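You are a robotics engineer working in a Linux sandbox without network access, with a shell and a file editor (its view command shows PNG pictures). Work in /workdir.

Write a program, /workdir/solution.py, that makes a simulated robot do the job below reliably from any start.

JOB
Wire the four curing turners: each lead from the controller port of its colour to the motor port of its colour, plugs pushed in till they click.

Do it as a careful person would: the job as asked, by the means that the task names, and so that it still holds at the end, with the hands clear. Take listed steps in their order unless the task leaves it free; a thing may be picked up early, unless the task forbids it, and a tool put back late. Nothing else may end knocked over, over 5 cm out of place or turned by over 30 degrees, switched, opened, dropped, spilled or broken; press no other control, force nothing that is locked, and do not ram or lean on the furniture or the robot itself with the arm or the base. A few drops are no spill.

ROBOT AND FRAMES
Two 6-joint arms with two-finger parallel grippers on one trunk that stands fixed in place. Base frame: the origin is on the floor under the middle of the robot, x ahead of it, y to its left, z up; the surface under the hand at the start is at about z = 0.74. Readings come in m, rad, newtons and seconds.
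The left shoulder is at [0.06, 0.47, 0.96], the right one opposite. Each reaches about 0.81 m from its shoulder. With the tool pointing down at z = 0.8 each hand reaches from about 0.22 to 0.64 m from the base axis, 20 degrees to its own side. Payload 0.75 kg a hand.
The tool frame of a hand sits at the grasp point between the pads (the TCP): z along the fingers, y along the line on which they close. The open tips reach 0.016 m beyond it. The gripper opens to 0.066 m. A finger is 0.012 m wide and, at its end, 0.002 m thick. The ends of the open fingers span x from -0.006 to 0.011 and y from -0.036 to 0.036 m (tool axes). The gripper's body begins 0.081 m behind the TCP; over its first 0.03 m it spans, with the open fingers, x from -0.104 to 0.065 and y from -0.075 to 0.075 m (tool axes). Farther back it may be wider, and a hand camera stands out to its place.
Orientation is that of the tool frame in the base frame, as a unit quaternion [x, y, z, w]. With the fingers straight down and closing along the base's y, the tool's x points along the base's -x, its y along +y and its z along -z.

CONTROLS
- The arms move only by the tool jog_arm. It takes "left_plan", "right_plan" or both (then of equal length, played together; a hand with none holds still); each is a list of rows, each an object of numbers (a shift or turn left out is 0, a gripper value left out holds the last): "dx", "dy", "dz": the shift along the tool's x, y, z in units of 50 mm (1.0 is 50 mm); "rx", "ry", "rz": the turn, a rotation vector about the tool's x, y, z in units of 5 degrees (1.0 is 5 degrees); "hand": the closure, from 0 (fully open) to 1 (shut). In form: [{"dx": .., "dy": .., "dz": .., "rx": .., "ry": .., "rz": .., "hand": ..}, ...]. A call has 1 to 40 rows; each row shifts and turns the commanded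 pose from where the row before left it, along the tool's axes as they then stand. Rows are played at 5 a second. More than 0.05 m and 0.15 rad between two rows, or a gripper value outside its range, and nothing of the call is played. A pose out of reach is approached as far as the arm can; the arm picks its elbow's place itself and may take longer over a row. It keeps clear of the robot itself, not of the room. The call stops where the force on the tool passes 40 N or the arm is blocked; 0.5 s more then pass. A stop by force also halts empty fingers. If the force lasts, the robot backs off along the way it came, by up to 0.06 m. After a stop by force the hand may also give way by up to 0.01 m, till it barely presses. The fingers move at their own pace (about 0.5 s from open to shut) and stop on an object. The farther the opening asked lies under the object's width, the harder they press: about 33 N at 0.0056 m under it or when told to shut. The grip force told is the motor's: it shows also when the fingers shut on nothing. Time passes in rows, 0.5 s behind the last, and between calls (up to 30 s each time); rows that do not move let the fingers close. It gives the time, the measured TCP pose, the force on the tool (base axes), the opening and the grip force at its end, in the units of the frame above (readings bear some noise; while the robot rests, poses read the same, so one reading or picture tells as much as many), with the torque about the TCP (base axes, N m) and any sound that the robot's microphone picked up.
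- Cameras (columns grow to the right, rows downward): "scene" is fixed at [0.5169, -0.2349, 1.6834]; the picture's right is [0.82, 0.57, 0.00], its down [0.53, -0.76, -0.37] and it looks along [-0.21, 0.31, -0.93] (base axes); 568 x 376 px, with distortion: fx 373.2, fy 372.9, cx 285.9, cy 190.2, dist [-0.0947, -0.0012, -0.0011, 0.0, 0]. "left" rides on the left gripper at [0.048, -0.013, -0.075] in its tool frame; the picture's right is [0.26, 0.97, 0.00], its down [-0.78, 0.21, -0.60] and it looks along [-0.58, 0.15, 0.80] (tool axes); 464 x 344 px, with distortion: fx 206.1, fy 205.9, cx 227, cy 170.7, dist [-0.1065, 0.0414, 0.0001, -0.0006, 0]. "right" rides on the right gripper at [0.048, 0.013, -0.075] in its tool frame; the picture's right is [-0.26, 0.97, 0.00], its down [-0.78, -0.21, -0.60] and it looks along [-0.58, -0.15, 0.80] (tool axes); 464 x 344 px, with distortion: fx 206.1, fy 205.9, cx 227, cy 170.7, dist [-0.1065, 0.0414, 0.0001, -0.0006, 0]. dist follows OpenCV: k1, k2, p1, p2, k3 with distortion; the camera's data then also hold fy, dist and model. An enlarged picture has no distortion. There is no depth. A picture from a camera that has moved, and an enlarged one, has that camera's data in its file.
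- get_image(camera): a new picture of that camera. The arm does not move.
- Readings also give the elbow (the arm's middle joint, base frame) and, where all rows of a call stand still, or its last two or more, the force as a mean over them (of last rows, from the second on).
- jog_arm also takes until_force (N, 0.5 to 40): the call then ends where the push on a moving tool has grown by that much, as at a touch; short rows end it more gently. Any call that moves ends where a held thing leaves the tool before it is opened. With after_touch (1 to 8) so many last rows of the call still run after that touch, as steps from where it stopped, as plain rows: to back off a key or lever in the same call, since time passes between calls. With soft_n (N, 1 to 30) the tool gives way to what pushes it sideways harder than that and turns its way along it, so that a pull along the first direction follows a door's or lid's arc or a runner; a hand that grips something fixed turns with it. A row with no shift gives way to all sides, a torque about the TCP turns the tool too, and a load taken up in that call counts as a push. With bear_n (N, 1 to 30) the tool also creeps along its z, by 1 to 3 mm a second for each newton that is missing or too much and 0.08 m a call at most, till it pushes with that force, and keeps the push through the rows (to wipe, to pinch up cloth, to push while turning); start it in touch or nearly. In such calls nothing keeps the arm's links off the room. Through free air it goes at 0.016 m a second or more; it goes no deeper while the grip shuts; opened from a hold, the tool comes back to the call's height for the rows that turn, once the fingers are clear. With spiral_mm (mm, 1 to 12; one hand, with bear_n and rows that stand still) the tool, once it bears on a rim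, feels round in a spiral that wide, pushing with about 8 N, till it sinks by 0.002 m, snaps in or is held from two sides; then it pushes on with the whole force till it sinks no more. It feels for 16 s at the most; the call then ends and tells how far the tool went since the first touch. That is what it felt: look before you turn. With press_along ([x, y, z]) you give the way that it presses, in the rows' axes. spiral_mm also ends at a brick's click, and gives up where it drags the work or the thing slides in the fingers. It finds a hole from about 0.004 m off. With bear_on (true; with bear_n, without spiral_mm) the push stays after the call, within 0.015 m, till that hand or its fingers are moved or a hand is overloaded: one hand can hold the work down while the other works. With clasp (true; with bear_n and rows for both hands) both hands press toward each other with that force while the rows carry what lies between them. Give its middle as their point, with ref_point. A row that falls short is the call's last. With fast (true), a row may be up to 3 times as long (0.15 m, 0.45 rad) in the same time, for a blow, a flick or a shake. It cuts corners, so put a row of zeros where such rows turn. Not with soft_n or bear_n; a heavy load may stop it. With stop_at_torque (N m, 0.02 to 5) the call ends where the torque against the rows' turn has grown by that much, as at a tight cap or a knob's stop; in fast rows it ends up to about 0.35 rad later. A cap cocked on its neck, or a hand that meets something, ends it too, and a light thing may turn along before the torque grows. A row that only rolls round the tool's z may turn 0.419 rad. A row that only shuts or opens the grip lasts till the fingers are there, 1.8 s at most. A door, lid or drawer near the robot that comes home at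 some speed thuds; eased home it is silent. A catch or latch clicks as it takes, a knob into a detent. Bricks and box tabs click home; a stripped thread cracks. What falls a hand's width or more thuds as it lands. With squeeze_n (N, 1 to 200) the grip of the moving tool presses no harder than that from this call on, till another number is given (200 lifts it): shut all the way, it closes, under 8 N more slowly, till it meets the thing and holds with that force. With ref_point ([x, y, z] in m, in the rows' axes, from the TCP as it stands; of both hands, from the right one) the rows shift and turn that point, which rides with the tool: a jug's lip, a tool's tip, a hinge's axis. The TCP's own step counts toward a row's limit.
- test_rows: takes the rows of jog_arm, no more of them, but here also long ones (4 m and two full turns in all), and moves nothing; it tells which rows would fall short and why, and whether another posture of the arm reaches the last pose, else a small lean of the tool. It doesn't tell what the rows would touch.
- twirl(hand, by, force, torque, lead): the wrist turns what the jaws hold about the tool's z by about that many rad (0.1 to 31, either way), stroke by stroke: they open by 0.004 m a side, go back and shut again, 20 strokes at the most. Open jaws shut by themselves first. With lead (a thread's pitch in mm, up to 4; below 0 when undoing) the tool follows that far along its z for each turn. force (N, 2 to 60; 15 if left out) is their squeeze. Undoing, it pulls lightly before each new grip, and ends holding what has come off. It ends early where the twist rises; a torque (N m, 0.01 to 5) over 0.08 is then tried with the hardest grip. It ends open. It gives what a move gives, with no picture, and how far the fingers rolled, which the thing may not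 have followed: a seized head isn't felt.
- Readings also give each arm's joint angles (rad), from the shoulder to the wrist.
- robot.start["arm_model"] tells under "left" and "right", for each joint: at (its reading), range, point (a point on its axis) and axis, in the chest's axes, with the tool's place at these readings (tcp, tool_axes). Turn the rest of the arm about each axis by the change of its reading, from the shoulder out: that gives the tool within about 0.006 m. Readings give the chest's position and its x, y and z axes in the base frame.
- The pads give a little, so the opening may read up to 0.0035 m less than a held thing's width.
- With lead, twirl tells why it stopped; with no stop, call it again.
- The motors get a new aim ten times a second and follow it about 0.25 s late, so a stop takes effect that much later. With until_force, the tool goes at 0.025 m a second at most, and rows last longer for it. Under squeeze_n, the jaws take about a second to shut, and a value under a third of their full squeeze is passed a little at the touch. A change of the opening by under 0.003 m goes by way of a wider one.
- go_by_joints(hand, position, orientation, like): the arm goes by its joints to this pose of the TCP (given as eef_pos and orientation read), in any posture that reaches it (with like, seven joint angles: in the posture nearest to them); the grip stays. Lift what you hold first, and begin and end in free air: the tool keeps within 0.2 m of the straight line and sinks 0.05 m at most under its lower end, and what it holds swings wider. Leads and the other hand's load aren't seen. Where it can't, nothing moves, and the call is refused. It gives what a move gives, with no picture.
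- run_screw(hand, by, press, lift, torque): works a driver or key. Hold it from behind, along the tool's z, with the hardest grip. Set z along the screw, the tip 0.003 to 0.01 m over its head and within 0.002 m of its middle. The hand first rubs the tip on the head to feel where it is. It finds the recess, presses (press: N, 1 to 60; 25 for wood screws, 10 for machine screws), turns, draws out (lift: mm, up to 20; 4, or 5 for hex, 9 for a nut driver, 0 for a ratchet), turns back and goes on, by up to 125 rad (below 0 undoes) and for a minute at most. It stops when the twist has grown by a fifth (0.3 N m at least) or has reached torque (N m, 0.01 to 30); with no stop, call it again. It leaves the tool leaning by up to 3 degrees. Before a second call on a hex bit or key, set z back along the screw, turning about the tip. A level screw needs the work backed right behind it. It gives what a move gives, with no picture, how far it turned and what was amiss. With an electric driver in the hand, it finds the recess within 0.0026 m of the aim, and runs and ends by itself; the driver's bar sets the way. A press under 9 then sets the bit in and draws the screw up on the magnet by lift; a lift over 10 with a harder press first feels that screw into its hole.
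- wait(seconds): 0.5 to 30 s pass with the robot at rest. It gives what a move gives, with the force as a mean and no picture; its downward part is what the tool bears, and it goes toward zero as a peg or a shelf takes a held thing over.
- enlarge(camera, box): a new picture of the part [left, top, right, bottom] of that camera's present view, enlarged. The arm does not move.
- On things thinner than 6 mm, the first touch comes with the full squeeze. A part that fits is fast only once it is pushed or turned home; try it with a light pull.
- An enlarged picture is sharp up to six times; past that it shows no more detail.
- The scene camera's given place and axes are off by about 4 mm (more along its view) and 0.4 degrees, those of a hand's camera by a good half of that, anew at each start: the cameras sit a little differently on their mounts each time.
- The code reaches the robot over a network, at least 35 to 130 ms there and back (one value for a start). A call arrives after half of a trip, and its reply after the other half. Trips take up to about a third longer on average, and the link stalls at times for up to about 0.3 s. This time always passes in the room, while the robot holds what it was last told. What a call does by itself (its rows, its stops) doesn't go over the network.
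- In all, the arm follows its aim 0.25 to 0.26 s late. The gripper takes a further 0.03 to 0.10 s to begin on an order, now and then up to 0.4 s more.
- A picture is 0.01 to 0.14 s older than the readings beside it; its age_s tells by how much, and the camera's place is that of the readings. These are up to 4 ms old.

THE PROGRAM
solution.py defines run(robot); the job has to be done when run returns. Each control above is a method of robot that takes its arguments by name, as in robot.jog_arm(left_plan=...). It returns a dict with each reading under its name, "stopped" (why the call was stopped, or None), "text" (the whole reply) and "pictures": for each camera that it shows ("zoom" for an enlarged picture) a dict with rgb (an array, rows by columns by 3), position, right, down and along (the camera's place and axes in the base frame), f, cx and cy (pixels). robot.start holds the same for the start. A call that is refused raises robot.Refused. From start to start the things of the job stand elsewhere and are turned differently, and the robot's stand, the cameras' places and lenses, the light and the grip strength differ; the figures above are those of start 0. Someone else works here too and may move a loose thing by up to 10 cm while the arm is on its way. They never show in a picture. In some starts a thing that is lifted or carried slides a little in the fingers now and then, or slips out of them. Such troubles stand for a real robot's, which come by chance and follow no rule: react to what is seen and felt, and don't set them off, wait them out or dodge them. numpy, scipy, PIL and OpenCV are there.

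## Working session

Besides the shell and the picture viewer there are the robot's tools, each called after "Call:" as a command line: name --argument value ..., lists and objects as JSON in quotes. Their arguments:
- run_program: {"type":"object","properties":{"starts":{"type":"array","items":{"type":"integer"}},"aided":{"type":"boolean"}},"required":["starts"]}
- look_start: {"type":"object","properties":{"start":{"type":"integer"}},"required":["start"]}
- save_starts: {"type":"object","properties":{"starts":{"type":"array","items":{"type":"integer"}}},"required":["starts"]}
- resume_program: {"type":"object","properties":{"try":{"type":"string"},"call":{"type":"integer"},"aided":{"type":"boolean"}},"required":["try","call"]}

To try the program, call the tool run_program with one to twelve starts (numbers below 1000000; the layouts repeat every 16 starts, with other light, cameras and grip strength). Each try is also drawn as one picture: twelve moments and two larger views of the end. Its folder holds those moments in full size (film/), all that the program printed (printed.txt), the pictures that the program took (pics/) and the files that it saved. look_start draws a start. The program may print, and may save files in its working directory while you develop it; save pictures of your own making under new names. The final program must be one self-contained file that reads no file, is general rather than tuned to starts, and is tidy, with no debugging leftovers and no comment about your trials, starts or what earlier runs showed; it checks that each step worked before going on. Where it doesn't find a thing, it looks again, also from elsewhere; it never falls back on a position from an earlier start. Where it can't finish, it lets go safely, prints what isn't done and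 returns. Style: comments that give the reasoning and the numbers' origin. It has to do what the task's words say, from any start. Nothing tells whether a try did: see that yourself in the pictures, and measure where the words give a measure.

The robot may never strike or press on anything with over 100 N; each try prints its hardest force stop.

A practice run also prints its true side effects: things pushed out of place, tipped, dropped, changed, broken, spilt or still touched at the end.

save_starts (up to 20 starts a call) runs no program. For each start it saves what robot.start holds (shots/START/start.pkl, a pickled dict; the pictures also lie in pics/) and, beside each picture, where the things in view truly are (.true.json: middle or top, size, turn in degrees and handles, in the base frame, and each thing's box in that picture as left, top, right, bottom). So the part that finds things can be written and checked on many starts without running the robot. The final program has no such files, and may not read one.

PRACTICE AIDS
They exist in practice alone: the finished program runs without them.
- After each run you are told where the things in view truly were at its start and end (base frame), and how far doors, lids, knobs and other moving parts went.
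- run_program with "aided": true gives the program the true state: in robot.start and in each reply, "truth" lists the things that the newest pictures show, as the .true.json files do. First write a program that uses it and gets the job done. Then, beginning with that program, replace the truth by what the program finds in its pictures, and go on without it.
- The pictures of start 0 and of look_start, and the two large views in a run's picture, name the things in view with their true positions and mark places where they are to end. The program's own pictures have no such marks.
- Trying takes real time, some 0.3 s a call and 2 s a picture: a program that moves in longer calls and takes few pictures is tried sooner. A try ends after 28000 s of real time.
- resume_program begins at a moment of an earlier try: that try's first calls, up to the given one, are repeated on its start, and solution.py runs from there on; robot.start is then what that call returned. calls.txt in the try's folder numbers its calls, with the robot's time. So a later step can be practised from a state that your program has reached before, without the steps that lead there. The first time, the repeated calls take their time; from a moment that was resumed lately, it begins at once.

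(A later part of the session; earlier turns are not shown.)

```bash
cd /workdir; cat p5_hands.py
```

```text
# ---------------------------------------------------------------- taking hold

LEAN = 22 * DEG
EASY_STRETCH, FULL_STRETCH = 0.55, 0.585
RIG_TOP = 0.84
CARRY_Z = 0.88
LANE_DEPTH = 0.15
# The hand's cross-sections in the tool's frame, as (z, least x, greatest x, half the width), with the fingers
# 28 mm apart: the body, the rack the fingers run on, their middle and their tips.
HAND = np.array([[-0.11, -0.104, 0.065, 0.075], [-0.081, -0.03, 0.03, 0.075],
                 [-0.04, -0.015, 0.02, 0.04], [0.016, -0.006, 0.011, 0.016]])
HAND_CORNERS = np.array([[x, side * y, z] for z, *xs, y in HAND for x in xs for side in (-1, 1)]
                        + [[x, side * 0.035, -0.081] for x in (-0.104, 0.065) for side in (-1, 1)])
Grasp = namedtuple('Grasp', 'cost tool opening held firm on_body')


def knocks_plug(tool, rig):
    """Whether the hand, coming straight down to this pose, meets a plug that is home."""
    cores = [carry(rig.seat(name), [x, 0, -rise]) for name in rig.filled for x in (0.006, -0.006, -0.016)
             for rise in (0, 0.015, 0.03)]
    x, y, z = carry(np.linalg.inv(tool), np.reshape(cores, (-1, 3))).T
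    least, greatest, half = (np.interp(z, HAND[:, 0], column) for column in HAND[:, 1:].T)
    # Half a plug's width and 4 mm for the arm's error.
    margin = 11.5 * MM
    return np.any((z < 0.016 + margin) & (x > least - margin) & (x < greatest + margin) & (np.abs(y) < half + margin))


def strain(arm, tool, rig):
    """The cost of a pose for this arm: nothing if it is easy, endless if it is out of reach or touches the rig."""
    stretch = arm.stretch(tool)
    if stretch > FULL_STRETCH or abs(arm.twist(tool)) > 155 * DEG:
        return np.inf
    corners = carry(tool, HAND_CORNERS)
    # The robot's deck ends at x = 0.15.
    if (corners[:, 0].min() < 0.17 or np.any((rig.clearance(corners) < 12 * MM) & (corners[:, 2] < RIG_TOP + 5 * MM))
            or knocks_plug(tool, rig)):
        return np.inf
    return 0.5 * max(0, stretch - EASY_STRETCH) / (FULL_STRETCH - EASY_STRETCH)


def on_table(spot, roll, opening):
    """The tool's pose over a spot with its lowest fingertip on the table."""
    tool = tool_pose([*spot[:2, 3], 0], heading_of(spot), LEAN, roll)
    tips = [[x, y, 0.016] for x in (-0.006, 0.011) for y in (-opening / 2, opening / 2)]
    tool[2, 3] = TABLE_Z - carry(tool, tips)[:, 2].min()
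    return tool


def holds(plug, chart):
    """Ways to put the fingers round a plug or its cable, as (cost, spot, opening, firm, on the body)."""
    body = flat(plug.pose)
    foreign = np.max([layer for colour, layer in chart.cables.items() if colour != plug.colour], axis=0)
    # The leaning fingers cover about 10 mm to either side of the TCP, and 6 mm outward from the pads.
    span = (-10 * MM, 10 * MM)
    for along in (-4, 1, -9, 10, -16):
        spot = body @ frame([along * MM, 0, 0])
        # Only a hold near the middle both takes a push and leaves the plug's front free.
        firm = -10 < along < 2
        across = chart.area(chart.any_cable, spot, span, (0, 5 * MM))
        for opening in (28 * MM, 22 * MM):
            flanks = (9.5 * MM, opening / 2 + 6 * MM)
            cost = (chart.area(chart.solid, spot, span, flanks) / 8 + across / 10
                    + chart.area(chart.any_cable, spot, span, flanks) / 250
                    + 0.01 * abs(along + 4) + 0.3 * (opening < 25 * MM))
            yield cost, spot, opening, firm, True
    for number, spot in list(enumerate(chart.follow(plug, 0.14)))[2::2]:
        opening = 16 * MM
        cost = (chart.area(chart.solid, spot, span, (0, opening / 2 + 6 * MM)) / 8
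                + chart.area(foreign, spot, span, (0, opening / 2 + 3 * MM)) / 15
                + chart.area(chart.cables[plug.colour], spot, span, (6 * MM, opening / 2 + 3 * MM)) / 15)
        # The farther from the plug, the less it is known where the plug will come to lie.
        yield cost + 0.6 + 0.06 * number, spot @ frame([-3 * MM, 0, 0]), opening, False, False


def best_grasp(arm, plug, chart, misses):
    """This arm's cheapest grasp of a plug; one that is not fit for plugging in costs a further move."""
    best = None
    for cost, spot, opening, firm, on_body in holds(plug, chart):
        cost += 1.5 * sum(np.linalg.norm(miss[:2] - spot[:2, 3]) < 16 * MM for miss in misses)
        for turn, roll in product((0, np.pi), np.array([0, 12, -12]) * DEG):
            total = cost + 0.6 * bool(roll) + 2.0 * (not firm or bool(turn)) + 0.5 * bool(turn)
            if best and total > best.cost:
                continue
            turned = spot @ level([0, 0, 0], turn)
            tool = on_table(turned, roll, opening)
            total += strain(arm, tool, chart.rig)
            if total < (best.cost if best else np.inf):
                held = np.linalg.inv(on_table(turned, 0, opening)) @ flat(plug.pose, LYING_Z)
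                best = Grasp(total, tool, opening, held, firm and not turn, on_body)
    return best


def raised(pose, height):
    return frame([0, 0, height]) @ pose


def at_height(pose, z):
    return raised(pose, z - pose[2, 3])


def come_down(arm, goal, height, **options):
    """Stop this high over a goal. Friction leaves the first step some millimetres off, so the rest is asked again."""
    arm.move(at_height(goal, arm.pose[2, 3]), raised(goal, height + 0.03), rest=0, **options)
    arm.move(raised(goal, height + 0.012), rest=0)
    for above in (0.004, 0.0):
        arm.creep(raised(goal, height + above), (0, 0, -1))
        if np.linalg.norm((arm.pose - goal)[:2, 3]) < 1.2 * MM:
            break


def feel_down(arm, goal, beyond):
    """Lower the tool till it touches; returns how far above the goal it stopped."""
    for _ in range(2):
        # A joint that turns round can pass for a touch, so a stop too high up is tried once more.
        arm.move(arm.shifted([0, 0, goal[2, 3] - beyond - arm.pose[2, 3]]), stride=0.005, rest=0, until_force=6)
        if arm.pose[2, 3] - goal[2, 3] < 4 * MM:
            break
    return arm.pose[2, 3] - goal[2, 3]


def has_hold(arm, on_body):
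    """The pads give, so a body reads about 13.8 mm and a cable 2.5 mm."""
    return 0.0115 < arm.width < 0.0155 if on_body else 0.001 < arm.width < 0.008


def pick(arm, plug, grasp, rig, misses):
    """Take a plug up from the table; returns the grasp, or None with the hand empty and above it."""
    # From 0.1 m up the camera sees the 0.12 m of table ahead of the fingers.
    middle = (grasp.tool[:3, 3] + carry(plug.pose, [-0.012, 0, 0])) / 2
    hover = frame(middle + [0, 0, 0.10] + 0.055 * unit(grasp.tool[:3, 0] * [1, 1, 0]), grasp.tool[:3, :3])
    arm.move(raised(hover, 0.04), hover, width=grasp.opening, stride=0.04, rest=2)
    chart = Chart([arm.look_at([plug.pose[:3, 3], carry(plug.pose, [-0.03, 0, 0]), grasp.tool[:3, 3]], 0.04)], rig)
    near = [p for p in chart.plugs if p.colour == plug.colour and distance(p.pose, plug.pose) < 0.03]
    if not near:
        print(f'  the {plug.colour} plug is not where it was seen')
        return None
    plug = min(near, key=lambda p: distance(p.pose, plug.pose))
    grasp = best_grasp(arm, plug, chart, misses)
    if grasp is None:
        print(f'  the {plug.colour} plug is out of reach')
        return None
    # The plug's own height tells where the table lies in this arm's readings here.
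    goal = raised(grasp.tool, np.clip(plug.pose[2, 3] - LYING_Z, -4 * MM, 2 * MM)) @ frame([0, -arm.pad_offset, 0])
    come_down(arm, goal, 0.02, width=grasp.opening)
    above = feel_down(arm, goal, 8 * MM)
    if above < 8 * MM:
        arm.move(arm.shifted([0, 0, 1.5 * MM]), rest=0)
        arm.grip(0)
        if has_hold(arm, grasp.on_body):
            shift = np.linalg.inv(arm.pose) @ frame(goal[:3, 3] - arm.pose[:3, 3]) @ arm.pose
            held = frame(shift[:3, 3] * [1, 0, 1]) @ grasp.held
            # A plug near the faces is drawn out from under the seated ones before it goes up.
            back = rig.row[:3, 0] * min(0, rig.clearance(carry(plug.pose, [[TIP, 0, 0], [-REAR, 0, 0]])).min() - 0.05)
            arm.move(arm.shifted(back + [0, 0, 0.006]), at_height(arm.shifted(back), CARRY_Z), rest=0)
            return grasp._replace(held=held)
        print(f'  the fingers closed to {arm.width / MM:.1f} mm, not on the {plug.colour} plug')
        arm.grip(grasp.opening)
    else:
        print(f'  a finger stopped {above / MM:.0f} mm above the table')
    arm.move(arm.shifted([0, 0, 0.07]), rest=0)
    return None


def travel(arm, rig, goal):
    """Carry the held plug to above a goal. Sideways it goes along a lane, so the trailing plug keeps off the rig."""
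    start, goal = at_height(arm.pose, CARRY_Z), at_height(goal, CARRY_Z)
    (start_x, start_y, _), (goal_x, goal_y, _) = rig.local(start[:3, 3]), rig.local(goal[:3, 3])
    way = [start, goal]
    if abs(goal_y - start_y) > 0.08:
        corners = ((start_x, 0.75 * start_y + 0.25 * goal_y), (goal_x, goal_y))
        way[1:1] = [at_height(frame(rig.spot(max(-x, LANE_DEPTH), y)[:3, 3], pose[:3, :3]), CARRY_Z)
                    for (x, y), pose in zip(corners, way)]
    arm.move(*way, stride=0.02, rest=0)


def put_down(arm, rig, grasp, spot):
    """Lay the held plug on a spot; one that hangs by its cable is drawn backward into line."""
    goal = spot @ np.linalg.inv(grasp.held)
    start = goal if grasp.on_body else frame(0.03 * spot[:3, 0]) @ goal
    travel(arm, rig, start)
    if has_hold(arm, grasp.on_body):
        arm.move(raised(start, 0.03), raised(goal, 0.02), stride=0.02, rest=0)
        arm.move(raised(goal, 0.012), rest=0)
        feel_down(arm, goal, 6 * MM)
    else:
        print('  it slipped out of the fingers')
    arm.grip(grasp.opening)
    arm.move(arm.shifted([0, 0, 0.07]), rest=0)


# ---------------------------------------------------------------- plugging in

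def facing(port, held, gap, roll):
    """The tool's pose that puts the held plug's tip this far before a port."""
    return port @ nudge([-TIP - gap, 0, 0, roll, 0, 0]) @ np.linalg.inv(held)


def roll_for(arm, port, held):
    """The least roll about the round barrel that brings a port within easy reach, and the stretch then."""
    for roll in np.arange(0, 25, 3) * DEG * -arm.side:
        stretch = arm.stretch(facing(port, held, -BARREL_LENGTH, roll))
        if stretch < EASY_STRETCH:
            break
    return roll, stretch


def sight(arm, colour, held, port):
    """Look between the fingers at the held plug and its port; either comes back as None if it is unclear."""
    view = arm.look_at(np.vstack([carry(port, PORT_MARKS), carry(arm.pose @ held, [[-REAR, 0, 0]])]), 0.010)
    tipped = [arm.pose @ held @ nudge([0, 0, 0, 0, pitch * DEG, 0]) for pitch in (0, -6, 6, -12, 12)]
    guess, _ = match_plug(view, colour, tipped, 7 * MM)
    # The pads fix its roll and heading; it can slide between them and tip.
    plug, share = fit_plug(view, colour, guess, arm.pose @ held, [0.003, 0.0025, 0.003, DEG, 5 * DEG, DEG], held=True)
    seen, label, hole = fit_port(view, colour, port, [0.008] * 3 + [1.5 * DEG] * 3, 0.012)
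    if share > 0.7:
        arm.pad_offset += 0.3 * (carry(np.linalg.inv(arm.pose), plug[:3, 3])[1] - arm.pad_offset)
    return (np.linalg.inv(arm.pose) @ plug if share > 0.5 else None), (seen if label > 0.35 and hole > 0.1 else None)


def tip_before(arm, held, port):
    """The held plug's tip in the port's frame."""
    return carry(np.linalg.inv(port) @ arm.pose @ held, [TIP, 0, 0])


def push(arm, port, force, **options):
    """Press along a port's axis; tells whether it clicked."""
    clicks = arm.clicks
    axis = [float(v) for v in arm.pose[:3, :3].T @ port[:3, 0]]
    arm.jog([{'dx': 0.0}] * 3, bear_n=force, press_along=axis, **options)
    return arm.clicks > clicks


def plug_in(arm, rig, name, held):
    """Push the held plug into a port till it clicks; if it doesn't, it is still in the hand or lost."""
    colour, port = name[0], rig.ports[name]
    roll, _ = roll_for(arm, port, held)
    travel(arm, rig, facing(port, held, 0.05, roll))
    for attempt in range(3):
        arm.move(facing(port, held, 0.05, roll), rest=0)
        hole_seen = False
        for gap in (0.036, 0.022, 0.011):
            if not has_hold(arm, True):
                return False
            if gap > 0.02:
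                arm.move(facing(port, held, gap, roll))
            else:
                arm.creep(facing(port, held, gap, roll), port[:3, 0], carry(held, [TIP, 0, 0]), rest=1)
            now, seen = sight(arm, colour, held, port)
            held, port = (held if now is None else now), (port if seen is None else seen)
            hole_seen |= seen is not None
        if not hole_seen:
            print(f'  the {colour} hole is not in sight')
            continue
        for gap in (0.007, 0.004, 0.003):
            arm.creep(facing(port, held, gap, roll), port[:3, 0], carry(held, [TIP, 0, 0]))
            tip = tip_before(arm, held, port)
            if tip[0] > -5 * MM and np.linalg.norm(tip[1:]) < 0.6 * MM:
                break
        clicked = push(arm, port, 14 + 3 * attempt, spiral_mm=4 + attempt)
        tip = tip_before(arm, held, port)
        if not clicked and tip[0] > 7 * MM and np.linalg.norm(tip[1:]) < 5 * MM:
            # The barrel is in the hole but hasn't passed the catch.
            clicked = push(arm, port, 24)
        if clicked:
            arm.grip(0.026)
            arm.move(arm.shifted([0, 0, 0.03]), arm.shifted([-0.02, 0, 0.08]), rest=0)
            return True
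        print(f'  no click from the {colour} plug')
        arm.move(arm.shifted(-(0.012 + max(0, tip_before(arm, held, port)[0])) * port[:3, 0]), stride=0.01, rest=0)
    return False
```

```bash
cd /workdir; cat p6_job.py x_dev.py build.sh
```

```text
# ---------------------------------------------------------------- the job

# The cable is about 0.32 m long; its ends can lie this far apart before it pulls hard.
SLACK_SPAN = 0.26
# A wired lead's loop reaches this far from the faces.
LOOP_DEPTH = 0.21
Move = namedtuple('Move', 'cost plug arm grasp port goal takers')
# How a plug usually sits in the hand.
USUAL_HOLD = np.linalg.inv(on_table(frame([-4 * MM, 0, 0]), 0, 0)) @ frame([0, 0, LYING_Z])


class Job:
    """Wires the leads from right to left, each into a stretch of table that has been cleared for it.

    A lead wired over a loose plug would trap it. So the leads of the left motors are first drawn aside, to the
    free table right of the rig, and come back over the finished ones. Each move is chosen from a new look.
    """

    def __init__(self, arms, rig):
        self.arms, self.rig = arms, rig
        self.order = sorted(COLOURS, key=lambda colour: rig.across(rig.ports[colour, 'controller']))
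        self.late = [colour for colour in self.order if rig.across(rig.ports[colour, 'motor']) > 0]
        self.wired_once = set()
        self.misses, self.spots = [], []
        self.pops = 0

    def look(self):
        rig = self.rig
        # From here the faces lie just clear of the fingers in the pictures, and 0.26 m of table before them.
        back = rig.row[0, 3] - 0.335
        move_both(self.arms, {
            'left': facing_down(self.arms['left'], [back, 0.2, 1.17], 20 * DEG, np.arctan2(rig.row[1, 3] - 0.08, 0.5)),
            'right': facing_down(self.arms['right'], [back, rig.row[1, 3] - 0.35, 1.17], 20 * DEG)})
        views = [self.arms[name].look([left, 0, left + 230, 172])
                 for name, left in (('left', 112), ('right', 214), ('right', 10))]
        chart = Chart(views, rig)
        for name in sorted(rig.filled):
            if not any(rig.shows_plug(view, name) for view in views):
                print(f'no {name[0]} plug is seen in the {name[1]}')
                surplus = sum(p.colour == name[0] for p in chart.plugs) > len(rig.free_ports(name[0]))
                if surplus or sum(arm.pops for arm in self.arms.values()) > self.pops:
                    rig.filled.remove(name)
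        self.pops = sum(arm.pops for arm in self.arms.values())
        return chart

    def covers(self, colour, plug):
        """Whether this lead, once wired, would lie on a plug of another."""
        x, y, _ = self.rig.local(plug.pose[:3, 3])
        ends = [self.rig.across(self.rig.ports[colour, kind]) for kind in ('motor', 'controller')]
        return (colour != plug.colour and colour not in self.wired_once and -x < LOOP_DEPTH + 0.04
                and min(ends) - 0.05 < y < max(ends) + 0.05)

    def in_the_way(self, plug):
        return plug.colour in self.late and any(self.covers(c, plug) for c in self.order if c not in self.late)

    def errands(self, chart):
        """For each loose plug: how late its turn is, the plug, its port (None to set it aside) and its goal."""
        rig = self.rig
        for turn, colour in enumerate(self.order):
            plugs, ports = chart.loose(colour), rig.free_ports(colour)
            blocking = [plug for plug in plugs if self.in_the_way(plug)]
            if blocking and len(ports) == 2:
                # The lead that is needed last goes first and farthest. Its right plug leads and the other trails.
                depth = 0.10 - 0.2 * self.late.index(colour)
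                for plug in blocking:
                    trails = plug is not plugs[0]
                    goal = rig.spot(depth, rig.right_end - (0.13 if trails else 0.37))
                    yield -2 * turn + 4 * (plug is not blocking[0]), plug, None, goal
                continue
            trapped = sum(self.covers(colour, plug) for plug in chart.plugs)
            if len(plugs) < len(ports):
                ports.sort(key=lambda name: name[1] != 'motor')
            # The right plug goes to the right port, so the cable gets no twist; the motor's plug leads the way.
            for plug, name in zip(plugs, ports):
                late = 6 * (turn + 1) + 8 * trapped + 4 * (len(ports) == 2 and name[1] != 'motor') - 7 * (len(ports) == 1)
                yield late, plug, name, rig.spot(LANE_DEPTH, rig.across(rig.ports[name]))

    def choose(self, chart):
        """The next move, or None if no plug is to be had."""
        best = None
        for late, plug, port, goal in sorted(self.errands(chart), key=lambda errand: errand[0]):
            if best and late > best.cost:
                break
            takers = [arm for arm in self.arms.values() if self.reaches(arm, port, USUAL_HOLD)]
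            for arm in self.arms.values():
                grasp = best_grasp(arm, plug, chart, self.misses)
                if grasp is None:
                    continue
                cost = late + grasp.cost
                if arm not in takers:
                    cost += 2 + sum(giver is arm and colour == plug.colour for giver, colour, _ in self.spots)
                elif port:
                    roll, stretch = roll_for(arm, self.rig.ports[port], USUAL_HOLD)
                    cost += abs(roll) + 15 * max(0, stretch - EASY_STRETCH)
                if best is None or cost < best.cost:
                    best = Move(cost, plug, arm, grasp, port, goal, takers)
        return best

    def reaches(self, arm, port, held):
        return arm.side < 0 if port is None else roll_for(arm, self.rig.ports[port], held)[1] < FULL_STRETCH

    def best_spot(self, move, grasp, chart):
        """A clear spot toward the goal where this arm can lay the plug and one of the takers can pick it up."""
        rig, plug = self.rig, move.plug
        seats = [rig.seat(name) for name in rig.filled if name[0] == plug.colour]
        partners = seats + [p.pose for p in chart.loose(plug.colour) if p is not plug] + [plug.pose]
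        clutter = np.max([chart.solid * 3] + [layer * (0.3 if colour == plug.colour else 1)
                                              for colour, layer in chart.cables.items()], axis=0)
        options = []
        for depth, across in product(np.arange(-0.14, 0.22, 0.015), np.arange(rig.right_end - 0.42, 0.25, 0.015)):
            spot = rig.spot(depth, across)
            if rig.clearance(spot[:3, 3]) < 0.09 or spot[0, 3] < 0.29:
                continue
            cost = 4 * distance(spot, move.goal) + sum(15 * max(0, distance(spot, s) - SLACK_SPAN) for s in seats)
            cost += sum(colour == plug.colour and distance(spot, used) < 0.02 for _, colour, used in self.spots)
            # The springy cable stays put as a V: the farther apart its plugs, the more they point outward.
            apart = across - rig.across(partners[0])
            natural = np.sign(apart) * np.clip(5 * (abs(apart) - 0.06), 0, 55 * DEG)
            options += [(cost + 0.6 * (heading - natural) ** 2, depth, across, heading)
                        for heading in np.arange(-150, 151, 25) * DEG]
        best = (np.inf, None)
        for cost, *place in sorted(options):
            if cost > best[0]:
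                break
            spot = rig.spot(*place)
            cost += strain(move.arm, spot @ np.linalg.inv(grasp.held), rig)
            if cost < best[0]:
                cost += min([strain(arm, spot @ np.linalg.inv(USUAL_HOLD), rig) for arm in move.takers] + [5.0])
            if cost < best[0]:
                cost += (chart.area(clutter, spot, (-0.03, 0.03), (0, 0.022)) / 300
                         + chart.area(chart.solid, spot, (-0.05, 0.04), (0, 0.035)) / 400)
            if cost < best[0]:
                best = (cost, spot)
        return best[1]

    def step(self):
        chart = self.look()
        move = self.choose(chart)
        if move is None:
            print('no plug to take')
            return 'none'
        arm, plug, rig = move.arm, move.plug, self.rig
        print(f'{arm.name} hand takes the {plug.colour} plug at {plug.pose[:2, 3].round(3)} for {move.port}')
        grasp = pick(arm, plug, move.grasp, rig, self.misses)
        if grasp is None:
            self.misses.append(move.grasp.tool[:3, 3])
            return
        if (move.port and grasp.firm and self.reaches(arm, move.port, grasp.held)
                and plug_in(arm, rig, move.port, grasp.held)):
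            print(f'  clicked into the {move.port[1]}')
            rig.filled.add(move.port)
            if not rig.free_ports(plug.colour):
                self.wired_once.add(plug.colour)
        elif has_hold(arm, grasp.on_body):
            spot = self.best_spot(move, grasp, chart)
            print(f'  laid down at {spot[:2, 3].round(3)} {heading_of(spot) / DEG:.0f}')
            self.spots.append((arm, plug.colour, spot))
            put_down(arm, rig, grasp, spot)
        else:
            print(f'  the {plug.colour} plug slipped out of the fingers')
            arm.move(at_height(arm.pose, CARRY_Z), rest=0)


def run(robot):
    arms = {name: Arm(robot, name) for name in SIDE}
    move_both(arms, {name: parking(arm) for name, arm in arms.items()})
    rig = Rig(survey_ports(arms))
    job = Job(arms, rig)
    for _ in range(24):
        if len(rig.filled) == len(rig.ports) or job.step() == 'none':
            break
    job.look()
    print('not plugged in:', [name for name in rig.ports if name not in rig.filled])


# ======== dev only
import pickle as _pk, time as _time, traceback as _tb
_notes = open('notes.txt', 'w')
def note(*a):
    print(*a, file=_notes, flush=True)
def fmt(T): return f'{T[0,3]*1000:.0f},{T[1,3]*1000:.0f},{T[2,3]*1000:.0f} h{heading_of(T)/DEG:.0f}'
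class Log:
    def __init__(s, r):
        s.r = r; s.start = r.start; s.Refused = r.Refused; s.log = [('start', {}, r.start)]; s.npic = 0; s.charts = []; s.truth = r.start.get('truth')
    def __getattr__(s, n):
        def f(**k):
            r = getattr(s.r, n)(**k)
            slim = dict(r)
            if r.get('pictures'):
                s.npic += 1
                slim['pictures'] = {c: {a: b for a, b in p.items() if a != 'rgb'} for c, p in r['pictures'].items()}
            if r.get('truth'): s.truth = r['truth']
            s.log.append((n, k, slim))
            ex = [l[:110] for l in r['text'].split('\n') if l.startswith(('heard', 'stopped', 'the '))]
            if 'until_force' in k: ex = [l for l in ex if l.startswith('heard')]
            if any(l.startswith('heard') and l != 'heard: snap' for l in ex): _print(len(s.log)-1, [l for l in ex if l.startswith('heard')])
            if ex: note(f'    [{len(s.log)-1}]', ex)
            return r
        return f
    def save(s): _pk.dump(s.log, open('log.pkl', 'wb')); _pk.dump(s.charts, open('charts.pkl', 'wb'))
_R = [None]
def at(): return f'[{len(_R[0].log)-1} p{_R[0].npic}]'
def wrapf(name, after):
    old = globals()[name]
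    def f(*a, **k):
        r = old(*a, **k); after(r, *a, **k); return r
    globals()[name] = f
def _tip(arm, held, port):
    rel = between(port, arm.pose @ held @ frame([TIP, 0, 0])); return f'{(rel[:3]*1000).round(1)} {(rel[3:]/DEG).round(0)}'
_last = {}
wrapf('fit_plug', lambda r, *a, **k: _last.update(plug=r[1]))
wrapf('fit_port', lambda r, *a, **k: _last.update(port=r[1:]))
def _sight(r, arm, colour, held, port):
    h, p = (held if r[0] is None else r[0]), (port if r[1] is None else r[1]); _last.update(h=h, p=p)
    d = between(held, h)
    note('   ', at(), f'sight plug {_last["plug"]:.2f} moved {(d[:3]*1000).round(1)} {d[4]/DEG:.0f} port {_last["port"][0]:.2f} {_last["port"][1]:.2f} moved {(between(port, p)[:3]*1000).round(1)} tip', _tip(arm, h, p))
wrapf('sight', _sight)
wrapf('feel_down', lambda r, arm, goal, b: note('   ', at(), f'feel_down above {r*1000:.1f} off', (between(flat(goal @ level([0,0,0], np.pi)), arm.pose)[:2]*1000).round(1)))
wrapf('pick', lambda r, arm, *a: note('   ', at(), 'pick', r and (round(float(r.cost), 2), r.opening, r.firm, r.on_body), 'width', arm.width))
_jog = Arm.jog
def _jog2(self, rows, **o):
    if 'bear_n' in o: note('   ', at(), 'before push', _tip(self, _last['h'], _last['p']), 'stretch', round(self.stretch(self.pose), 3), self.force)
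    r = _jog(self, rows, **o)
    if 'bear_n' in o: note('   ', at(), 'after push', _tip(self, _last['h'], _last['p']), self.force, self.width)
    return r
Arm.jog = _jog2
_vi = View.__init__
def _vi2(self, picture, gain):
    _vi(self, picture, gain); self.gain = gain
View.__init__ = _vi2
_ci = Chart.__init__
def _ci2(self, views, rig):
    _ci(self, views, rig); row = rig.row
    _R[0].charts.append(dict(call=len(_R[0].log)-1, pic=_R[0].npic, views=[(v.pose, v.f, v.centre, v.gain) for v in views], ports=rig.ports, filled=set(rig.filled),
        truth=[e[2].get('truth') for e in _R[0].log[-len(views):]]))
    note('   ', at(), 'chart', '; '.join(f'{p.colour[0]} {fmt(np.linalg.inv(rig.spot(0, 0)) @ p.pose)} {p.share:.2f}' for p in self.plugs))
    if len(views) > 1:
        im = np.full(CHART_CELLS + (3,), 255, np.float32)
        for c, bgr in dict(red=(0, 0, 255), yellow=(0, 200, 230), green=(0, 170, 0), blue=(255, 80, 0)).items():
            a = self.cables[c][..., None]; im = im * (1 - a) + a * np.array(bgr)
        im = (im * (1 - 0.35 * self.solid[..., None])).astype(np.uint8)
        for p in self.plugs:
            q = np.int32(cells(carry(p.pose, [[-0.015, 0, 0], [0.025, 0, 0]])))
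            cv2.line(im, tuple(map(int, q[0])), tuple(map(int, q[1])), dict(red=(0, 0, 255), yellow=(0, 200, 230), green=(0, 170, 0), blue=(255, 80, 0))[p.colour], 5)
        q = np.int32(cells(carry(row, [[0, 0.29, 0], [0, -0.29, 0], [0.3, -0.29, 0]])))
        cv2.polylines(im, [q], False, (0, 0, 0), 1)
        cv2.line(im, (850, 0), (850, 25), (0, 0, 0), 1)
        c = np.int32(cells(row[:3, 3]))
        cv2.imwrite(f'chart{len(_R[0].log)-1:04d}.png', cv2.copyMakeBorder(im, 200, 200, 200, 200, cv2.BORDER_CONSTANT)[c[1]+200-300:c[1]+200+160, c[0]+200-700:c[0]+200+330][::-1, ::-1])
Chart.__init__ = _ci2
_print = print
def print(*a, **k):
    if 'file' in k: return _print(*a, **k)
    note(at(), *a)
    if a and not str(a[0]).startswith(('left', 'right', '  clicked', '  laid')): _print(len(_R[0].log)-1, *a)
_run = run
def run(robot):
    np.set_printoptions(suppress=True, linewidth=200)
    _R[0] = Log(robot)
    try:
        _run(_R[0])
    except Exception:
        _print(_tb.format_exc()[-900:])
    finally:
        _R[0].save()

#!/bin/bash
# build.sh [extra files...] : parts + extras -> solution.py
cd /workdir; cat p[1-9]_*.py "$@" > solution.py; python3 -m py_compile solution.py
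```

Call:
run_program --starts '[0,7,8,13,2,3,5,9]' --aided true

```text
start 0: the program ran to its end; ended at 493 s after 343 calls; force stops 0; side effects: none; picture: runs/014_start0/film.png
truly, at the start (base frame, m): green lead middle [0.37, 0.199, 0.744]; green plug middle [0.47, 0.241, 0.747], turned -85.0 degrees; green plug middle [0.476, 0.175, 0.747], turned -86.0 degrees; blue lead middle [0.341, 0.121, 0.744]; blue plug middle [0.45, 0.125, 0.748], turned -106.0 degrees; blue plug middle [0.432, 0.061, 0.747], turned -106.0 degrees; yellow lead middle [0.306, -0.048, 0.743]; yellow plug middle [0.413, -0.031, 0.747], turned -99.0 degrees; yellow plug middle [0.403, -0.097, 0.747], turned -99.0 degrees; red lead middle [0.296, -0.219, 0.743]; red plug middle [0.384, -0.155, 0.747], turned -72.0 degrees; red plug middle [0.405, -0.218, 0.747], turned -72.0 degrees
truly, at the end (base frame, m): green lead middle [0.422, -0.1, 0.772]; green plug middle [0.505, 0.005, 0.781], turned -85.0 degrees; green plug middle [0.504, -0.22, 0.781], turned -90.0 degrees; blue lead middle [0.422, -0.093, 0.778]; blue plug middle [0.504, -0.035, 0.78], turned -89.0 degrees; blue plug middle [0.504, -0.13, 0.78], turned -90.0 degrees; yellow lead middle [0.416, 0.159, 0.758]; yellow plug middle [0.505, 0.27, 0.78], turned -90.0 degrees; yellow plug middle [0.505, 0.045, 0.781], turned -90.0 degrees; red lead middle [0.403, 0.136, 0.758]; red plug middle [0.505, 0.18, 0.78], turned -90.0 degrees; red plug middle [0.504, 0.085, 0.779], turned -90.0 degrees
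111 no blue plug is seen in the motor
140 no blue plug is seen in the motor
167 no blue plug is seen in the motor
195 no blue plug is seen in the motor
214 no blue plug is seen in the motor
241 no blue plug is seen in the motor
267 no blue plug is seen in the motor
287 no blue plug is seen in the motor
315 no blue plug is seen in the motor
343 no blue plug is seen in the motor
343 not plugged in: []

start 7: the program ran to its end; ended at 474 s after 337 calls; force stops 0; side effects: none; picture: runs/014_start7/film.png
truly, at the start (base frame, m): green lead middle [0.336, 0.237, 0.743]; green plug middle [0.44, 0.204, 0.747], turned -125.0 degrees; green plug middle [0.402, 0.15, 0.747], turned -125.0 degrees; blue lead middle [0.325, 0.044, 0.743]; blue plug middle [0.434, 0.037, 0.747], turned -111.0 degrees; blue plug middle [0.41, -0.024, 0.747], turned -111.0 degrees; yellow lead middle [0.313, -0.149, 0.743]; yellow plug middle [0.403, -0.099, 0.747], turned -70.0 degrees; yellow plug middle [0.426, -0.161, 0.747], turned -70.0 degrees; red lead middle [0.274, -0.248, 0.743]; red plug middle [0.373, -0.203, 0.747], turned -83.0 degrees; red plug middle [0.381, -0.268, 0.747], turned -83.0 degrees
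truly, at the end (base frame, m): green lead middle [0.413, -0.158, 0.765]; green plug middle [0.505, -0.045, 0.78], turned -90.0 degrees; green plug middle [0.505, -0.27, 0.78], turned -91.0 degrees; blue lead middle [0.404, -0.128, 0.758]; blue plug middle [0.505, -0.085, 0.78], turned -90.0 degrees; blue plug middle [0.505, -0.18, 0.78], turned -90.0 degrees; yellow lead middle [0.416, 0.113, 0.759]; yellow plug middle [0.505, 0.22, 0.78], turned -90.0 degrees; yellow plug middle [0.505, -0.005, 0.78], turned -90.0 degrees; red lead middle [0.403, 0.08, 0.759]; red plug middle [0.505, 0.13, 0.78], turned -90.0 degrees; red plug middle [0.505, 0.035, 0.78], turned -90.0 degrees
337 not plugged in: []

start 8: the program ran to its end; ended at 1042 s after 673 calls; force stops 11, the hardest at 42 N; side effects: none; picture: runs/014_start8/film.png
truly, at the start (base frame, m): green lead middle [0.302, 0.192, 0.743]; green plug middle [0.405, 0.229, 0.747], turned -88.0 degrees; green plug middle [0.407, 0.163, 0.747], turned -88.0 degrees; blue lead middle [0.327, -0.023, 0.743]; blue plug middle [0.433, 0.017, 0.747], turned -88.0 degrees; blue plug middle [0.429, -0.049, 0.747], turned -88.0 degrees; yellow lead middle [0.336, -0.048, 0.744]; yellow plug middle [0.44, -0.016, 0.747], turned -90.0 degrees; yellow plug middle [0.44, -0.082, 0.747], turned -90.0 degrees; red lead middle [0.363, -0.197, 0.743]; red plug middle [0.469, -0.173, 0.747], turned -95.0 degrees; red plug middle [0.464, -0.239, 0.747], turned -95.0 degrees
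truly, at the end (base frame, m): green lead middle [0.413, -0.107, 0.764]; green plug middle [0.505, 0.005, 0.78], turned -90.0 degrees; green plug middle [0.505, -0.22, 0.78], turned -90.0 degrees; blue lead middle [0.403, -0.083, 0.759]; blue plug middle [0.505, -0.035, 0.78], turned -90.0 degrees; blue plug middle [0.504, -0.13, 0.78], turned -90.0 degrees; yellow lead middle [0.416, 0.161, 0.758]; yellow plug middle [0.505, 0.27, 0.78], turned -90.0 degrees; yellow plug middle [0.505, 0.046, 0.78], turned -92.0 degrees; red lead middle [0.289, 0.139, 0.744]; red plug middle [0.416, 0.157, 0.756], turned -78.0 degrees; red plug middle [0.337, 0.04, 0.747], turned -132.0 degrees
334   no click from the red plug
346   no click from the red plug
357   no click from the red plug
390   no click from the red plug
403   no click from the red plug
416   no click from the red plug
436   the fingers closed to 18.3 mm, not on the red plug
451   the fingers closed to 18.0 mm, not on the red plug
465   the fingers closed to 16.8 mm, not on the red plug
512   no click from the red plug
525   no click from the red plug
538   no click from the red plug
572   no click from the red plug
585   no click from the red plug
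597   no click from the red plug
618   the fingers closed to 18.1 mm, not on the red plug
632   the fingers closed to 18.0 mm, not on the red plug
667   the fingers closed to 18.2 mm, not on the red plug
673 not plugged in: [('red', 'controller'), ('red', 'motor')]

start 13: the program ran to its end; ended at 827 s after 538 calls; force stops 0; side effects: none; picture: runs/014_start13/film.png
truly, at the start (base frame, m): green lead middle [0.352, 0.267, 0.743]; green plug middle [0.428, 0.345, 0.747], turned -62.0 degrees; green plug middle [0.459, 0.287, 0.747], turned -62.0 degrees; blue lead middle [0.318, 0.201, 0.745]; blue plug middle [0.423, 0.228, 0.747], turned -94.0 degrees; blue plug middle [0.42, 0.161, 0.747], turned -94.0 degrees; yellow lead middle [0.359, 0.115, 0.743]; yellow plug middle [0.467, 0.107, 0.747], turned -112.0 degrees; yellow plug middle [0.443, 0.046, 0.747], turned -111.0 degrees; red lead middle [0.365, -0.045, 0.743]; red plug middle [0.467, -0.006, 0.747], turned -87.0 degrees; red plug middle [0.47, -0.072, 0.747], turned -87.0 degrees
truly, at the end (base frame, m): green lead middle [0.413, -0.058, 0.765]; green plug middle [0.504, 0.055, 0.78], turned -90.0 degrees; green plug middle [0.505, -0.17, 0.78], turned -91.0 degrees; blue lead middle [0.406, -0.014, 0.756]; blue plug middle [0.505, 0.015, 0.78], turned -91.0 degrees; blue plug middle [0.505, -0.08, 0.78], turned -90.0 degrees; yellow lead middle [0.416, 0.209, 0.759]; yellow plug middle [0.505, 0.32, 0.78], turned -90.0 degrees; yellow plug middle [0.504, 0.095, 0.781], turned -90.0 degrees; red lead middle [0.393, 0.107, 0.755]; red plug middle [0.382, -0.082, 0.751], turned -8.0 degrees; red plug middle [0.503, 0.23, 0.78], turned 90.0 degrees
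69   a finger stopped 9 mm above the table
123   a finger stopped 9 mm above the table
505   a finger stopped 15 mm above the table
518   a finger stopped 14 mm above the table
532   the fingers closed to 18.7 mm, not on the red plug
538 not plugged in: [('red', 'controller')]

start 2: the program ran to its end; ended at 59 s after 55 calls; force stops 0; side effects: none; picture: runs/014_start2/film.png
truly, at the start (base frame, m): green lead middle [0.302, 0.302, 0.743]; green plug middle [0.4, 0.348, 0.747], turned -82.0 degrees; green plug middle [0.409, 0.283, 0.747], turned -82.0 degrees; blue lead middle [0.282, 0.133, 0.743]; blue plug middle [0.389, 0.153, 0.747], turned -97.0 degrees; blue plug middle [0.381, 0.087, 0.747], turned -97.0 degrees; yellow lead middle [0.3, -0.073, 0.743]; yellow plug middle [0.379, -0.002, 0.747], turned -60.0 degrees; yellow plug middle [0.412, -0.059, 0.747], turned -60.0 degrees; red lead middle [0.249, -0.189, 0.743]; red plug middle [0.337, -0.125, 0.747], turned -72.0 degrees; red plug middle [0.358, -0.188, 0.747], turned -72.0 degrees
truly, at the end (base frame, m): green lead middle [0.302, 0.302, 0.743]; green plug middle [0.4, 0.348, 0.747], turned -82.0 degrees; green plug middle [0.409, 0.283, 0.747], turned -82.0 degrees; blue lead middle [0.282, 0.133, 0.743]; blue plug middle [0.389, 0.153, 0.747], turned -97.0 degrees; blue plug middle [0.381, 0.087, 0.747], turned -97.0 degrees; yellow lead middle [0.3, -0.073, 0.743]; yellow plug middle [0.379, -0.002, 0.747], turned -60.0 degrees; yellow plug middle [0.412, -0.059, 0.747], turned -60.0 degrees; red lead middle [0.249, -0.189, 0.743]; red plug middle [0.337, -0.125, 0.747], turned -72.0 degrees; red plug middle [0.358, -0.188, 0.747], turned -72.0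 degrees
Traceback (most recent call last):
  File "solution.py", line 1447, in run
    _run(_R[0])
    ~~~~^^^^^^^
  File "solution.py", line 1354, in run
    job = Job(arms, rig)
  File "solution.py", line 1208, in __init__
    self.late = [colour for colour in self.order if rig.across(rig.ports[colour, 'motor']) > 0]
                                                               ~~~~~~~~~^^^^^^^^^^^^^^^^^
KeyError: ('yellow', 'motor')

start 3: the program ran to its end; ended at 757 s after 522 calls; force stops 4, the hardest at 40 N; side effects: none; picture: runs/014_start3/film.png
truly, at the start (base frame, m): green lead middle [0.351, 0.187, 0.743]; green plug middle [0.461, 0.189, 0.747], turned -103.0 degrees; green plug middle [0.44, 0.125, 0.747], turned -108.0 degrees; blue lead middle [0.331, 0.071, 0.743]; blue plug middle [0.435, 0.038, 0.747], turned -121.0 degrees; blue plug middle [0.399, -0.013, 0.747], turned -125.0 degrees; yellow lead middle [0.299, -0.152, 0.743]; yellow plug middle [0.38, -0.079, 0.747], turned -66.0 degrees; yellow plug middle [0.407, -0.139, 0.747], turned -66.0 degrees; red lead middle [0.266, -0.22, 0.744]; red plug middle [0.373, -0.198, 0.747], turned -96.0 degrees; red plug middle [0.366, -0.263, 0.747], turned -96.0 degrees
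truly, at the end (base frame, m): green lead middle [0.414, -0.158, 0.763]; green plug middle [0.505, -0.045, 0.78], turned -91.0 degrees; green plug middle [0.505, -0.27, 0.78], turned -89.0 degrees; blue lead middle [0.403, -0.135, 0.757]; blue plug middle [0.504, -0.085, 0.779], turned -90.0 degrees; blue plug middle [0.505, -0.18, 0.78], turned -90.0 degrees; yellow lead middle [0.356, 0.03, 0.752]; yellow plug middle [0.372, 0.152, 0.75], turned -66.0 degrees; yellow plug middle [0.505, -0.005, 0.78], turned -90.0 degrees; red lead middle [0.461, -0.597, 0.743]; red plug middle [0.388, -0.433, 0.747], turned 28.0 degrees; red plug middle [0.615, -0.687, 0.747], turned -121.0 degrees
69   a finger stopped 12 mm above the table
82   a finger stopped 8 mm above the table
156   no click from the blue plug
301   the fingers closed to 19.6 mm, not on the yellow plug
316   the fingers closed to 19.8 mm, not on the yellow plug
350   the fingers closed to 19.1 mm, not on the yellow plug
377   no click from the yellow plug
389   no click from the yellow plug
400   no click from the yellow plug
420   the fingers closed to 19.4 mm, not on the yellow plug
434   the fingers closed to 18.8 mm, not on the yellow plug
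469   the fingers closed to 18.9 mm, not on the yellow plug
483   the fingers closed to 19.2 mm, not on the yellow plug
516   the fingers closed to 19.0 mm, not on the yellow plug
522 not plugged in: [('red', 'controller'), ('red', 'motor'), ('yellow', 'motor')]

start 5: the program ran to its end; ended at 488 s after 342 calls; force stops 0; side effects: none; picture: runs/014_start5/film.png
truly, at the start (base frame, m): green lead middle [0.342, 0.074, 0.743]; green plug middle [0.424, 0.14, 0.747], turned -62.0 degrees; green plug middle [0.455, 0.082, 0.747], turned -62.0 degrees; blue lead middle [0.302, -0.032, 0.743]; blue plug middle [0.396, 0.025, 0.747], turned -77.0 degrees; blue plug middle [0.411, -0.04, 0.747], turned -76.0 degrees; yellow lead middle [0.283, -0.13, 0.744]; yellow plug middle [0.39, -0.11, 0.748], turned -95.0 degrees; yellow plug middle [0.382, -0.174, 0.747], turned -98.0 degrees; red lead middle [0.356, -0.303, 0.743]; red plug middle [0.459, -0.267, 0.747], turned -88.0 degrees; red plug middle [0.461, -0.333, 0.747], turned -88.0 degrees
truly, at the end (base frame, m): green lead middle [0.413, -0.205, 0.765]; green plug middle [0.504, -0.095, 0.781], turned -90.0 degrees; green plug middle [0.505, -0.32, 0.78], turned -90.0 degrees; blue lead middle [0.404, -0.179, 0.758]; blue plug middle [0.505, -0.135, 0.78], turned -90.0 degrees; blue plug middle [0.504, -0.23, 0.78], turned -89.0 degrees; yellow lead middle [0.416, 0.058, 0.758]; yellow plug middle [0.505, 0.17, 0.78], turned -89.0 degrees; yellow plug middle [0.504, -0.055, 0.78], turned -89.0 degrees; red lead middle [0.403, 0.03, 0.758]; red plug middle [0.505, 0.08, 0.78], turned -90.0 degrees; red plug middle [0.504, -0.015, 0.78], turned -89.0 degrees
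342 not plugged in: []

start 9: the program ran to its end; ended at 512 s after 350 calls; force stops 1, the hardest at 40 N; side effects: none; picture: runs/014_start9/film.png
truly, at the start (base frame, m): green lead middle [0.378, 0.209, 0.743]; green plug middle [0.457, 0.284, 0.747], turned -65.0 degrees; green plug middle [0.485, 0.224, 0.747], turned -65.0 degrees; blue lead middle [0.291, 0.037, 0.743]; blue plug middle [0.371, 0.112, 0.747], turned -65.0 degrees; blue plug middle [0.399, 0.052, 0.747], turned -64.0 degrees; yellow lead middle [0.367, -0.01, 0.746]; yellow plug middle [0.472, 0.031, 0.747], turned -88.0 degrees; yellow plug middle [0.474, -0.035, 0.747], turned -88.0 degrees; red lead middle [0.374, -0.257, 0.743]; red plug middle [0.471, -0.208, 0.747], turned -81.0 degrees; red plug middle [0.481, -0.273, 0.747], turned -81.0 degrees
truly, at the end (base frame, m): green lead middle [0.414, -0.108, 0.764]; green plug middle [0.505, 0.005, 0.78], turned -90.0 degrees; green plug middle [0.505, -0.22, 0.78], turned -90.0 degrees; blue lead middle [0.403, -0.086, 0.758]; blue plug middle [0.505, -0.035, 0.78], turned -89.0 degrees; blue plug middle [0.505, -0.13, 0.78], turned -89.0 degrees; yellow lead middle [0.413, 0.157, 0.76]; yellow plug middle [0.505, 0.27, 0.78], turned -90.0 degrees; yellow plug middle [0.505, 0.045, 0.78], turned -90.0 degrees; red lead middle [0.45, 0.102, 0.756]; red plug middle [0.505, 0.085, 0.78], turned -90.0 degrees; red plug middle [0.505, 0.18, 0.78], turned -90.0 degrees
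305   no click from the red plug
350 not plugged in: []
```

```bash
cd /workdir; awk 'NR>0' runs/014_start8/notes.txt | sed -n '/^\[2[89][0-9] /,/^\[47/p' | cut -c1-220 | head -120
```

```text
[288 p74]   clicked into the controller
    [292 p77] chart r -112,-400,-1 h109 0.84; r 89,-666,-0 h-35 1.00
[292 p77] right hand takes the red plug at [ 0.403 -0.375] for ('red', 'motor')
    [294 p78] chart r -108,-391,-3 h112 1.00
    [299 p78] feel_down above 4.4 off [0.4 0.6]
    [302 p78] pick (0.0, 0.028, True, True) width 0.014
[302 p78]   laid down at [0.324 0.095] 50
    [306 p78] feel_down above -1.9 off [-0.9  0.8]
    [312 p81] chart r -191,64,-2 h50 0.95; r -150,-224,-1 h-56 0.90; y -5,280,-0 h30 0.57
[312 p81] left hand takes the red plug at [0.322 0.089] for ('red', 'motor')
    [314 p82] chart r -190,67,-4 h52 1.00
    [319 p82] feel_down above 2.1 off [ 1.8 -1.6]
    [322 p82] pick (0.0, 0.028, True, True) width 0.014
    [326 p83] sight plug 0.98 moved [-1.5  0.7  2.7] 1 port 0.64 0.73 moved [-0.2  1.1  0.5] tip [-40.4   4.   -4.2] [-0.  2. -1.]
    [328 p84] sight plug 1.00 moved [-0.1 -0.1  0. ] 0 port 0.75 0.82 moved [-1.4  0.1 -0.1] tip [-22.4  -1.3  -0.5] [-0.  0. -0.]
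    [330 p85] sight plug 1.00 moved [ 0.2  0.  -0.2] -0 port 0.70 0.83 moved [0.3 0.  0.4] tip [-11.2  -0.3   0.3] [-1. -0.  0.]
    [333 p85] before push [-2.  -0.6  0.9] [-0.  0. -0.] stretch 0.456 [-8.2  7.4  2.1]
    [334] ['the left tool went since the first touch: [0.0059, 0.0001, -0.0029]']
    [334 p85] after push [ 8.4 -3.2 -5.9] [ 0.  5. -4.] [-30.    7.4  -2.7] 0.0139
[334 p85]   no click from the red plug
    [338 p86] sight plug 0.38 moved [-0. -0.  0.] 0 port 0.59 0.49 moved [ 0.4 -0.5 -0. ] tip [-37.7   3.9   6.7] [ 0. -1.  0.]
    [340 p87] sight plug 0.38 moved [-0. -0.  0.] 0 port 0.91 0.77 moved [ 1.1  0.7 -0.4] tip [-25.8  -5.6  -0.1] [-0. -0. -0.]
    [342 p88] sight plug 0.35 moved [-0. -0.  0.] 0 port 0.70 0.77 moved [-1.   0.1 -0. ] tip [-9.4  0.8 -0.9] [-0.  1.  0.]
    [345 p88] before push [-2.9 -0.   0.5] [ 0.  1. -0.] stretch 0.455 [-9.2  6.   2.2]
    [346] ['the left tool went since the first touch: [0.0084, -0.0025, -0.0083]', 'stopped in row 3 (left hand): the force on the tool passed its limit at 40 N (the readings are from after the ']
    [346 p88] after push [ 16.3  -4.2 -12.1] [ 1.  5. -0.] [ 5.5 -5.2  0. ] 0.0139
[346 p88]   no click from the red plug
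    [350 p89] sight plug 0.29 moved [-0. -0.  0.] 0 port 0.73 0.85 moved [-0.5 -0.9  0.6] tip [-39.2  -2.    7.4] [-1. -1. -0.]
    [352 p90] sight plug 0.31 moved [-0. -0.  0.] 0 port 0.68 0.85 moved [ 0.1  0.4 -0.4] tip [-21.9   1.3   0.1] [0. 0. 0.]
    [354 p91] sight plug 0.23 moved [-0. -0.  0.] 0 port 0.75 0.52 moved [0.2 0.3 0.3] tip [-11.7  -1.8   0.8] [-0.  1.  0.]
    [356 p91] before push [-3.5 -0.2  0.1] [ 0.  1. -0.] stretch 0.453 [-7.7  6.   1.8]
    [357] ['the left tool went since the first touch: [0.0014, -0.0024, -0.0001]']
    [357 p91] after push [17.5 -4.5 -3.8] [ 1.  6. -1.] [-33.3  13.4   1.4] 0.0139
[357 p91]   no click from the red plug
[358 p91]   laid down at [0.339 0.185] 50
    [363 p91] feel_down above 10.1 off [ 4.7 -4.2]
    [369 p94] chart r -188,-44,-1 h-41 0.97; r -168,156,1 h44 1.00
[369 p94] left hand takes the red plug at [0.346 0.182] for ('red', 'motor')
    [371 p95] chart r -164,156,1 h37 0.92
    [375 p95] feel_down above -2.1 off [ 0.7 -0.3]
    [378 p95] pick (0.0, 0.028, True, True) width 0.014
    [382 p96] sight plug 0.50 moved [0. 0. 0.] -0 port 0.73 0.81 moved [-1.1  0.8  0.8] tip [-42.4   0.5  -5.6] [ 0.  1. -0.]
    [384 p97] sight plug 0.38 moved [0. 0. 0.] -0 port 0.73 0.63 moved [0.2 0.2 0. ] tip [-22.1  -0.4   0.3] [ 0.  1. -0.]
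    [386 p98] sight plug 0.40 moved [0. 0. 0.] -0 port 0.73 0.06 moved [0. 0. 0.] tip [-12.1  -1.1   0.8] [0. 0. 0.]
    [389 p98] before push [-2.2  0.7 -0.6] [1. 0. 0.] stretch 0.451 [-7.4  6.6  3.1]
    [390] ['the left tool went since the first touch: [0.0131, -0.0074, -0.0044]', 'stopped in row 3 (left hand): the force on the tool passed its limit at 40 N (the readings are from after the ']
    [390 p98] after push [ 20.4 -10.2  -9.2] [1. 4. 0.] [ 4.3 -4.2 -0.1] 0.0138
[390 p98]   no click from the red plug
    [394 p99] sight plug 0.30 moved [0. 0. 0.] -0 port 0.77 0.85 moved [-0.4 -0.2  0.3] tip [-42.2  -2.1   5.2] [-0. -1. -0.]
    [396 p100] sight plug 0.33 moved [0. 0. 0.] -0 port 0.68 0.85 moved [-0.1  0.1 -0.1] tip [-20.4   1.6   4.5] [-0. -0.  0.]
    [398 p101] sight plug 0.30 moved [0. 0. 0.] -0 port 0.77 0.12 moved [-0.3  0.5 -0.3] tip [-10.   -2.   -0.8] [-0.  0.  0.]
    [401 p101] before push [-3.6 -0.9 -0.6] [0. 0. 0.] stretch 0.449 [-7.9  6.3  1.7]
    [402] ['the left tool went since the first touch: [-0.0017, 0.0018, 0.003]', 'stopped in row 3 (left hand): the force on the tool passed its limit at 40 N (the readings are from after the ']
    [402 p101] after push [19.1 -1.4 -0.6] [4. 5. 1.] [ 3.8 -4.8  0.7] 0.0138
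    [402 p101] before push [19.1 -1.4 -0.6] [4. 5. 1.] stretch 0.49 [ 3.8 -4.8  0.7]
    [403] ['stopped in row 3 (left hand): the force on the tool passed its limit at 40 N (the readings are from after the ']
    [403 p101] after push [16.8 -1.8 -2.2] [4. 8. 1.] [ 3.7 -4.7  0. ] 0.0138
[403 p101]   no click from the red plug
    [407 p102] sight plug 0.30 moved [0. 0. 0.] -0 port 0.73 0.83 moved [ 0.9 -0.6 -0.1] tip [-42.1  -0.7   7.4] [-0. -1. -1.]
    [409 p103] sight plug 0.30 moved [0. 0. 0.] -0 port 0.73 0.70 moved [-0.3  0.5  0.2] tip [-20.8  -1.1   1. ] [-0.  1.  0.]
    [411 p104] sight plug 0.28 moved [0. 0. 0.] -0 port 0.75 0.13 moved [-0.6 -0.1  0.3] tip [-11.4  -1.8  -0. ] [-0.  1.  0.]
    [414 p104] before push [-2.   0.  -0.2] [0. 0. 0.] stretch 0.449 [-8.1  5.4  2.1]
    [415] ['the left tool went since the first touch: [0.0002, 0.0011, 0.0021]', 'stopped in row 3 (left hand): the force on the tool passed its limit at 40 N (the readings are from after the ']
    [415 p104] after push [21.8 -1.8  0.8] [4. 2. 2.] [ 2.6 -3.8 -0.4] 0.0138
    [415 p104] before push [21.8 -1.8  0.8] [4. 2. 2.] stretch 0.482 [ 2.6 -3.8 -0.4]
    [416 p104] after push [22.3 -3.8 -1.5] [5. 3. 1.] [-26.5  15.    9.1] 0.0138
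[416 p104]   no click from the red plug
[417 p104]   laid down at [0.414 0.185] 50
    [422 p104] feel_down above 10.7 off [ 0.9 -3.5]
    [428 p107] chart r -93,156,-1 h38 0.95; r -175,-33,-1 h-52 1.00
[428 p107] left hand takes the red plug at [0.421 0.182] for ('red', 'motor')
    [430 p108] chart r -94,160,3 h48 0.92
    [434 p108] feel_down above -3.3 off [1.5 2.2]
[436 p108]   the fingers closed to 18.3 mm, not on the red plug
    [438 p108] pick None width 0.0283
    [442 p111] chart r -93,156,-1 h35 1.00; r -175,-33,-2 h-52 0.99
[442 p111] left hand takes the red plug at [0.42  0.182] for ('red', 'motor')
    [444 p112] chart r -96,161,3 h46 0.92
    [449 p112] feel_down above -3.4 off [1.8 0.2]
[451 p112]   the fingers closed to 18.0 mm, not on the red plug
    [453 p112] pick None width 0.0281
    [457 p115] chart r -93,157,-1 h35 1.00; r -175,-33,-1 h-52 0.99
[457 p115] left hand takes the red plug at [0.42  0.182] for ('red', 'motor')
    [459 p116] chart r -96,161,3 h45 0.92
    [463 p116] feel_down above -3.4 off [0.5 1.9]
[465 p116]   the fingers closed to 16.8 mm, not on the red plug
    [467 p116] pick None width 0.0278
    [471 p119] chart r -95,157,-1 h38 0.99; r -175,-33,-1 h-52 0.97; y -22,269,5 h23 0.51
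[471 p119] left hand takes the red plug at [0.418 0.183] for ('red', 'motor')
```

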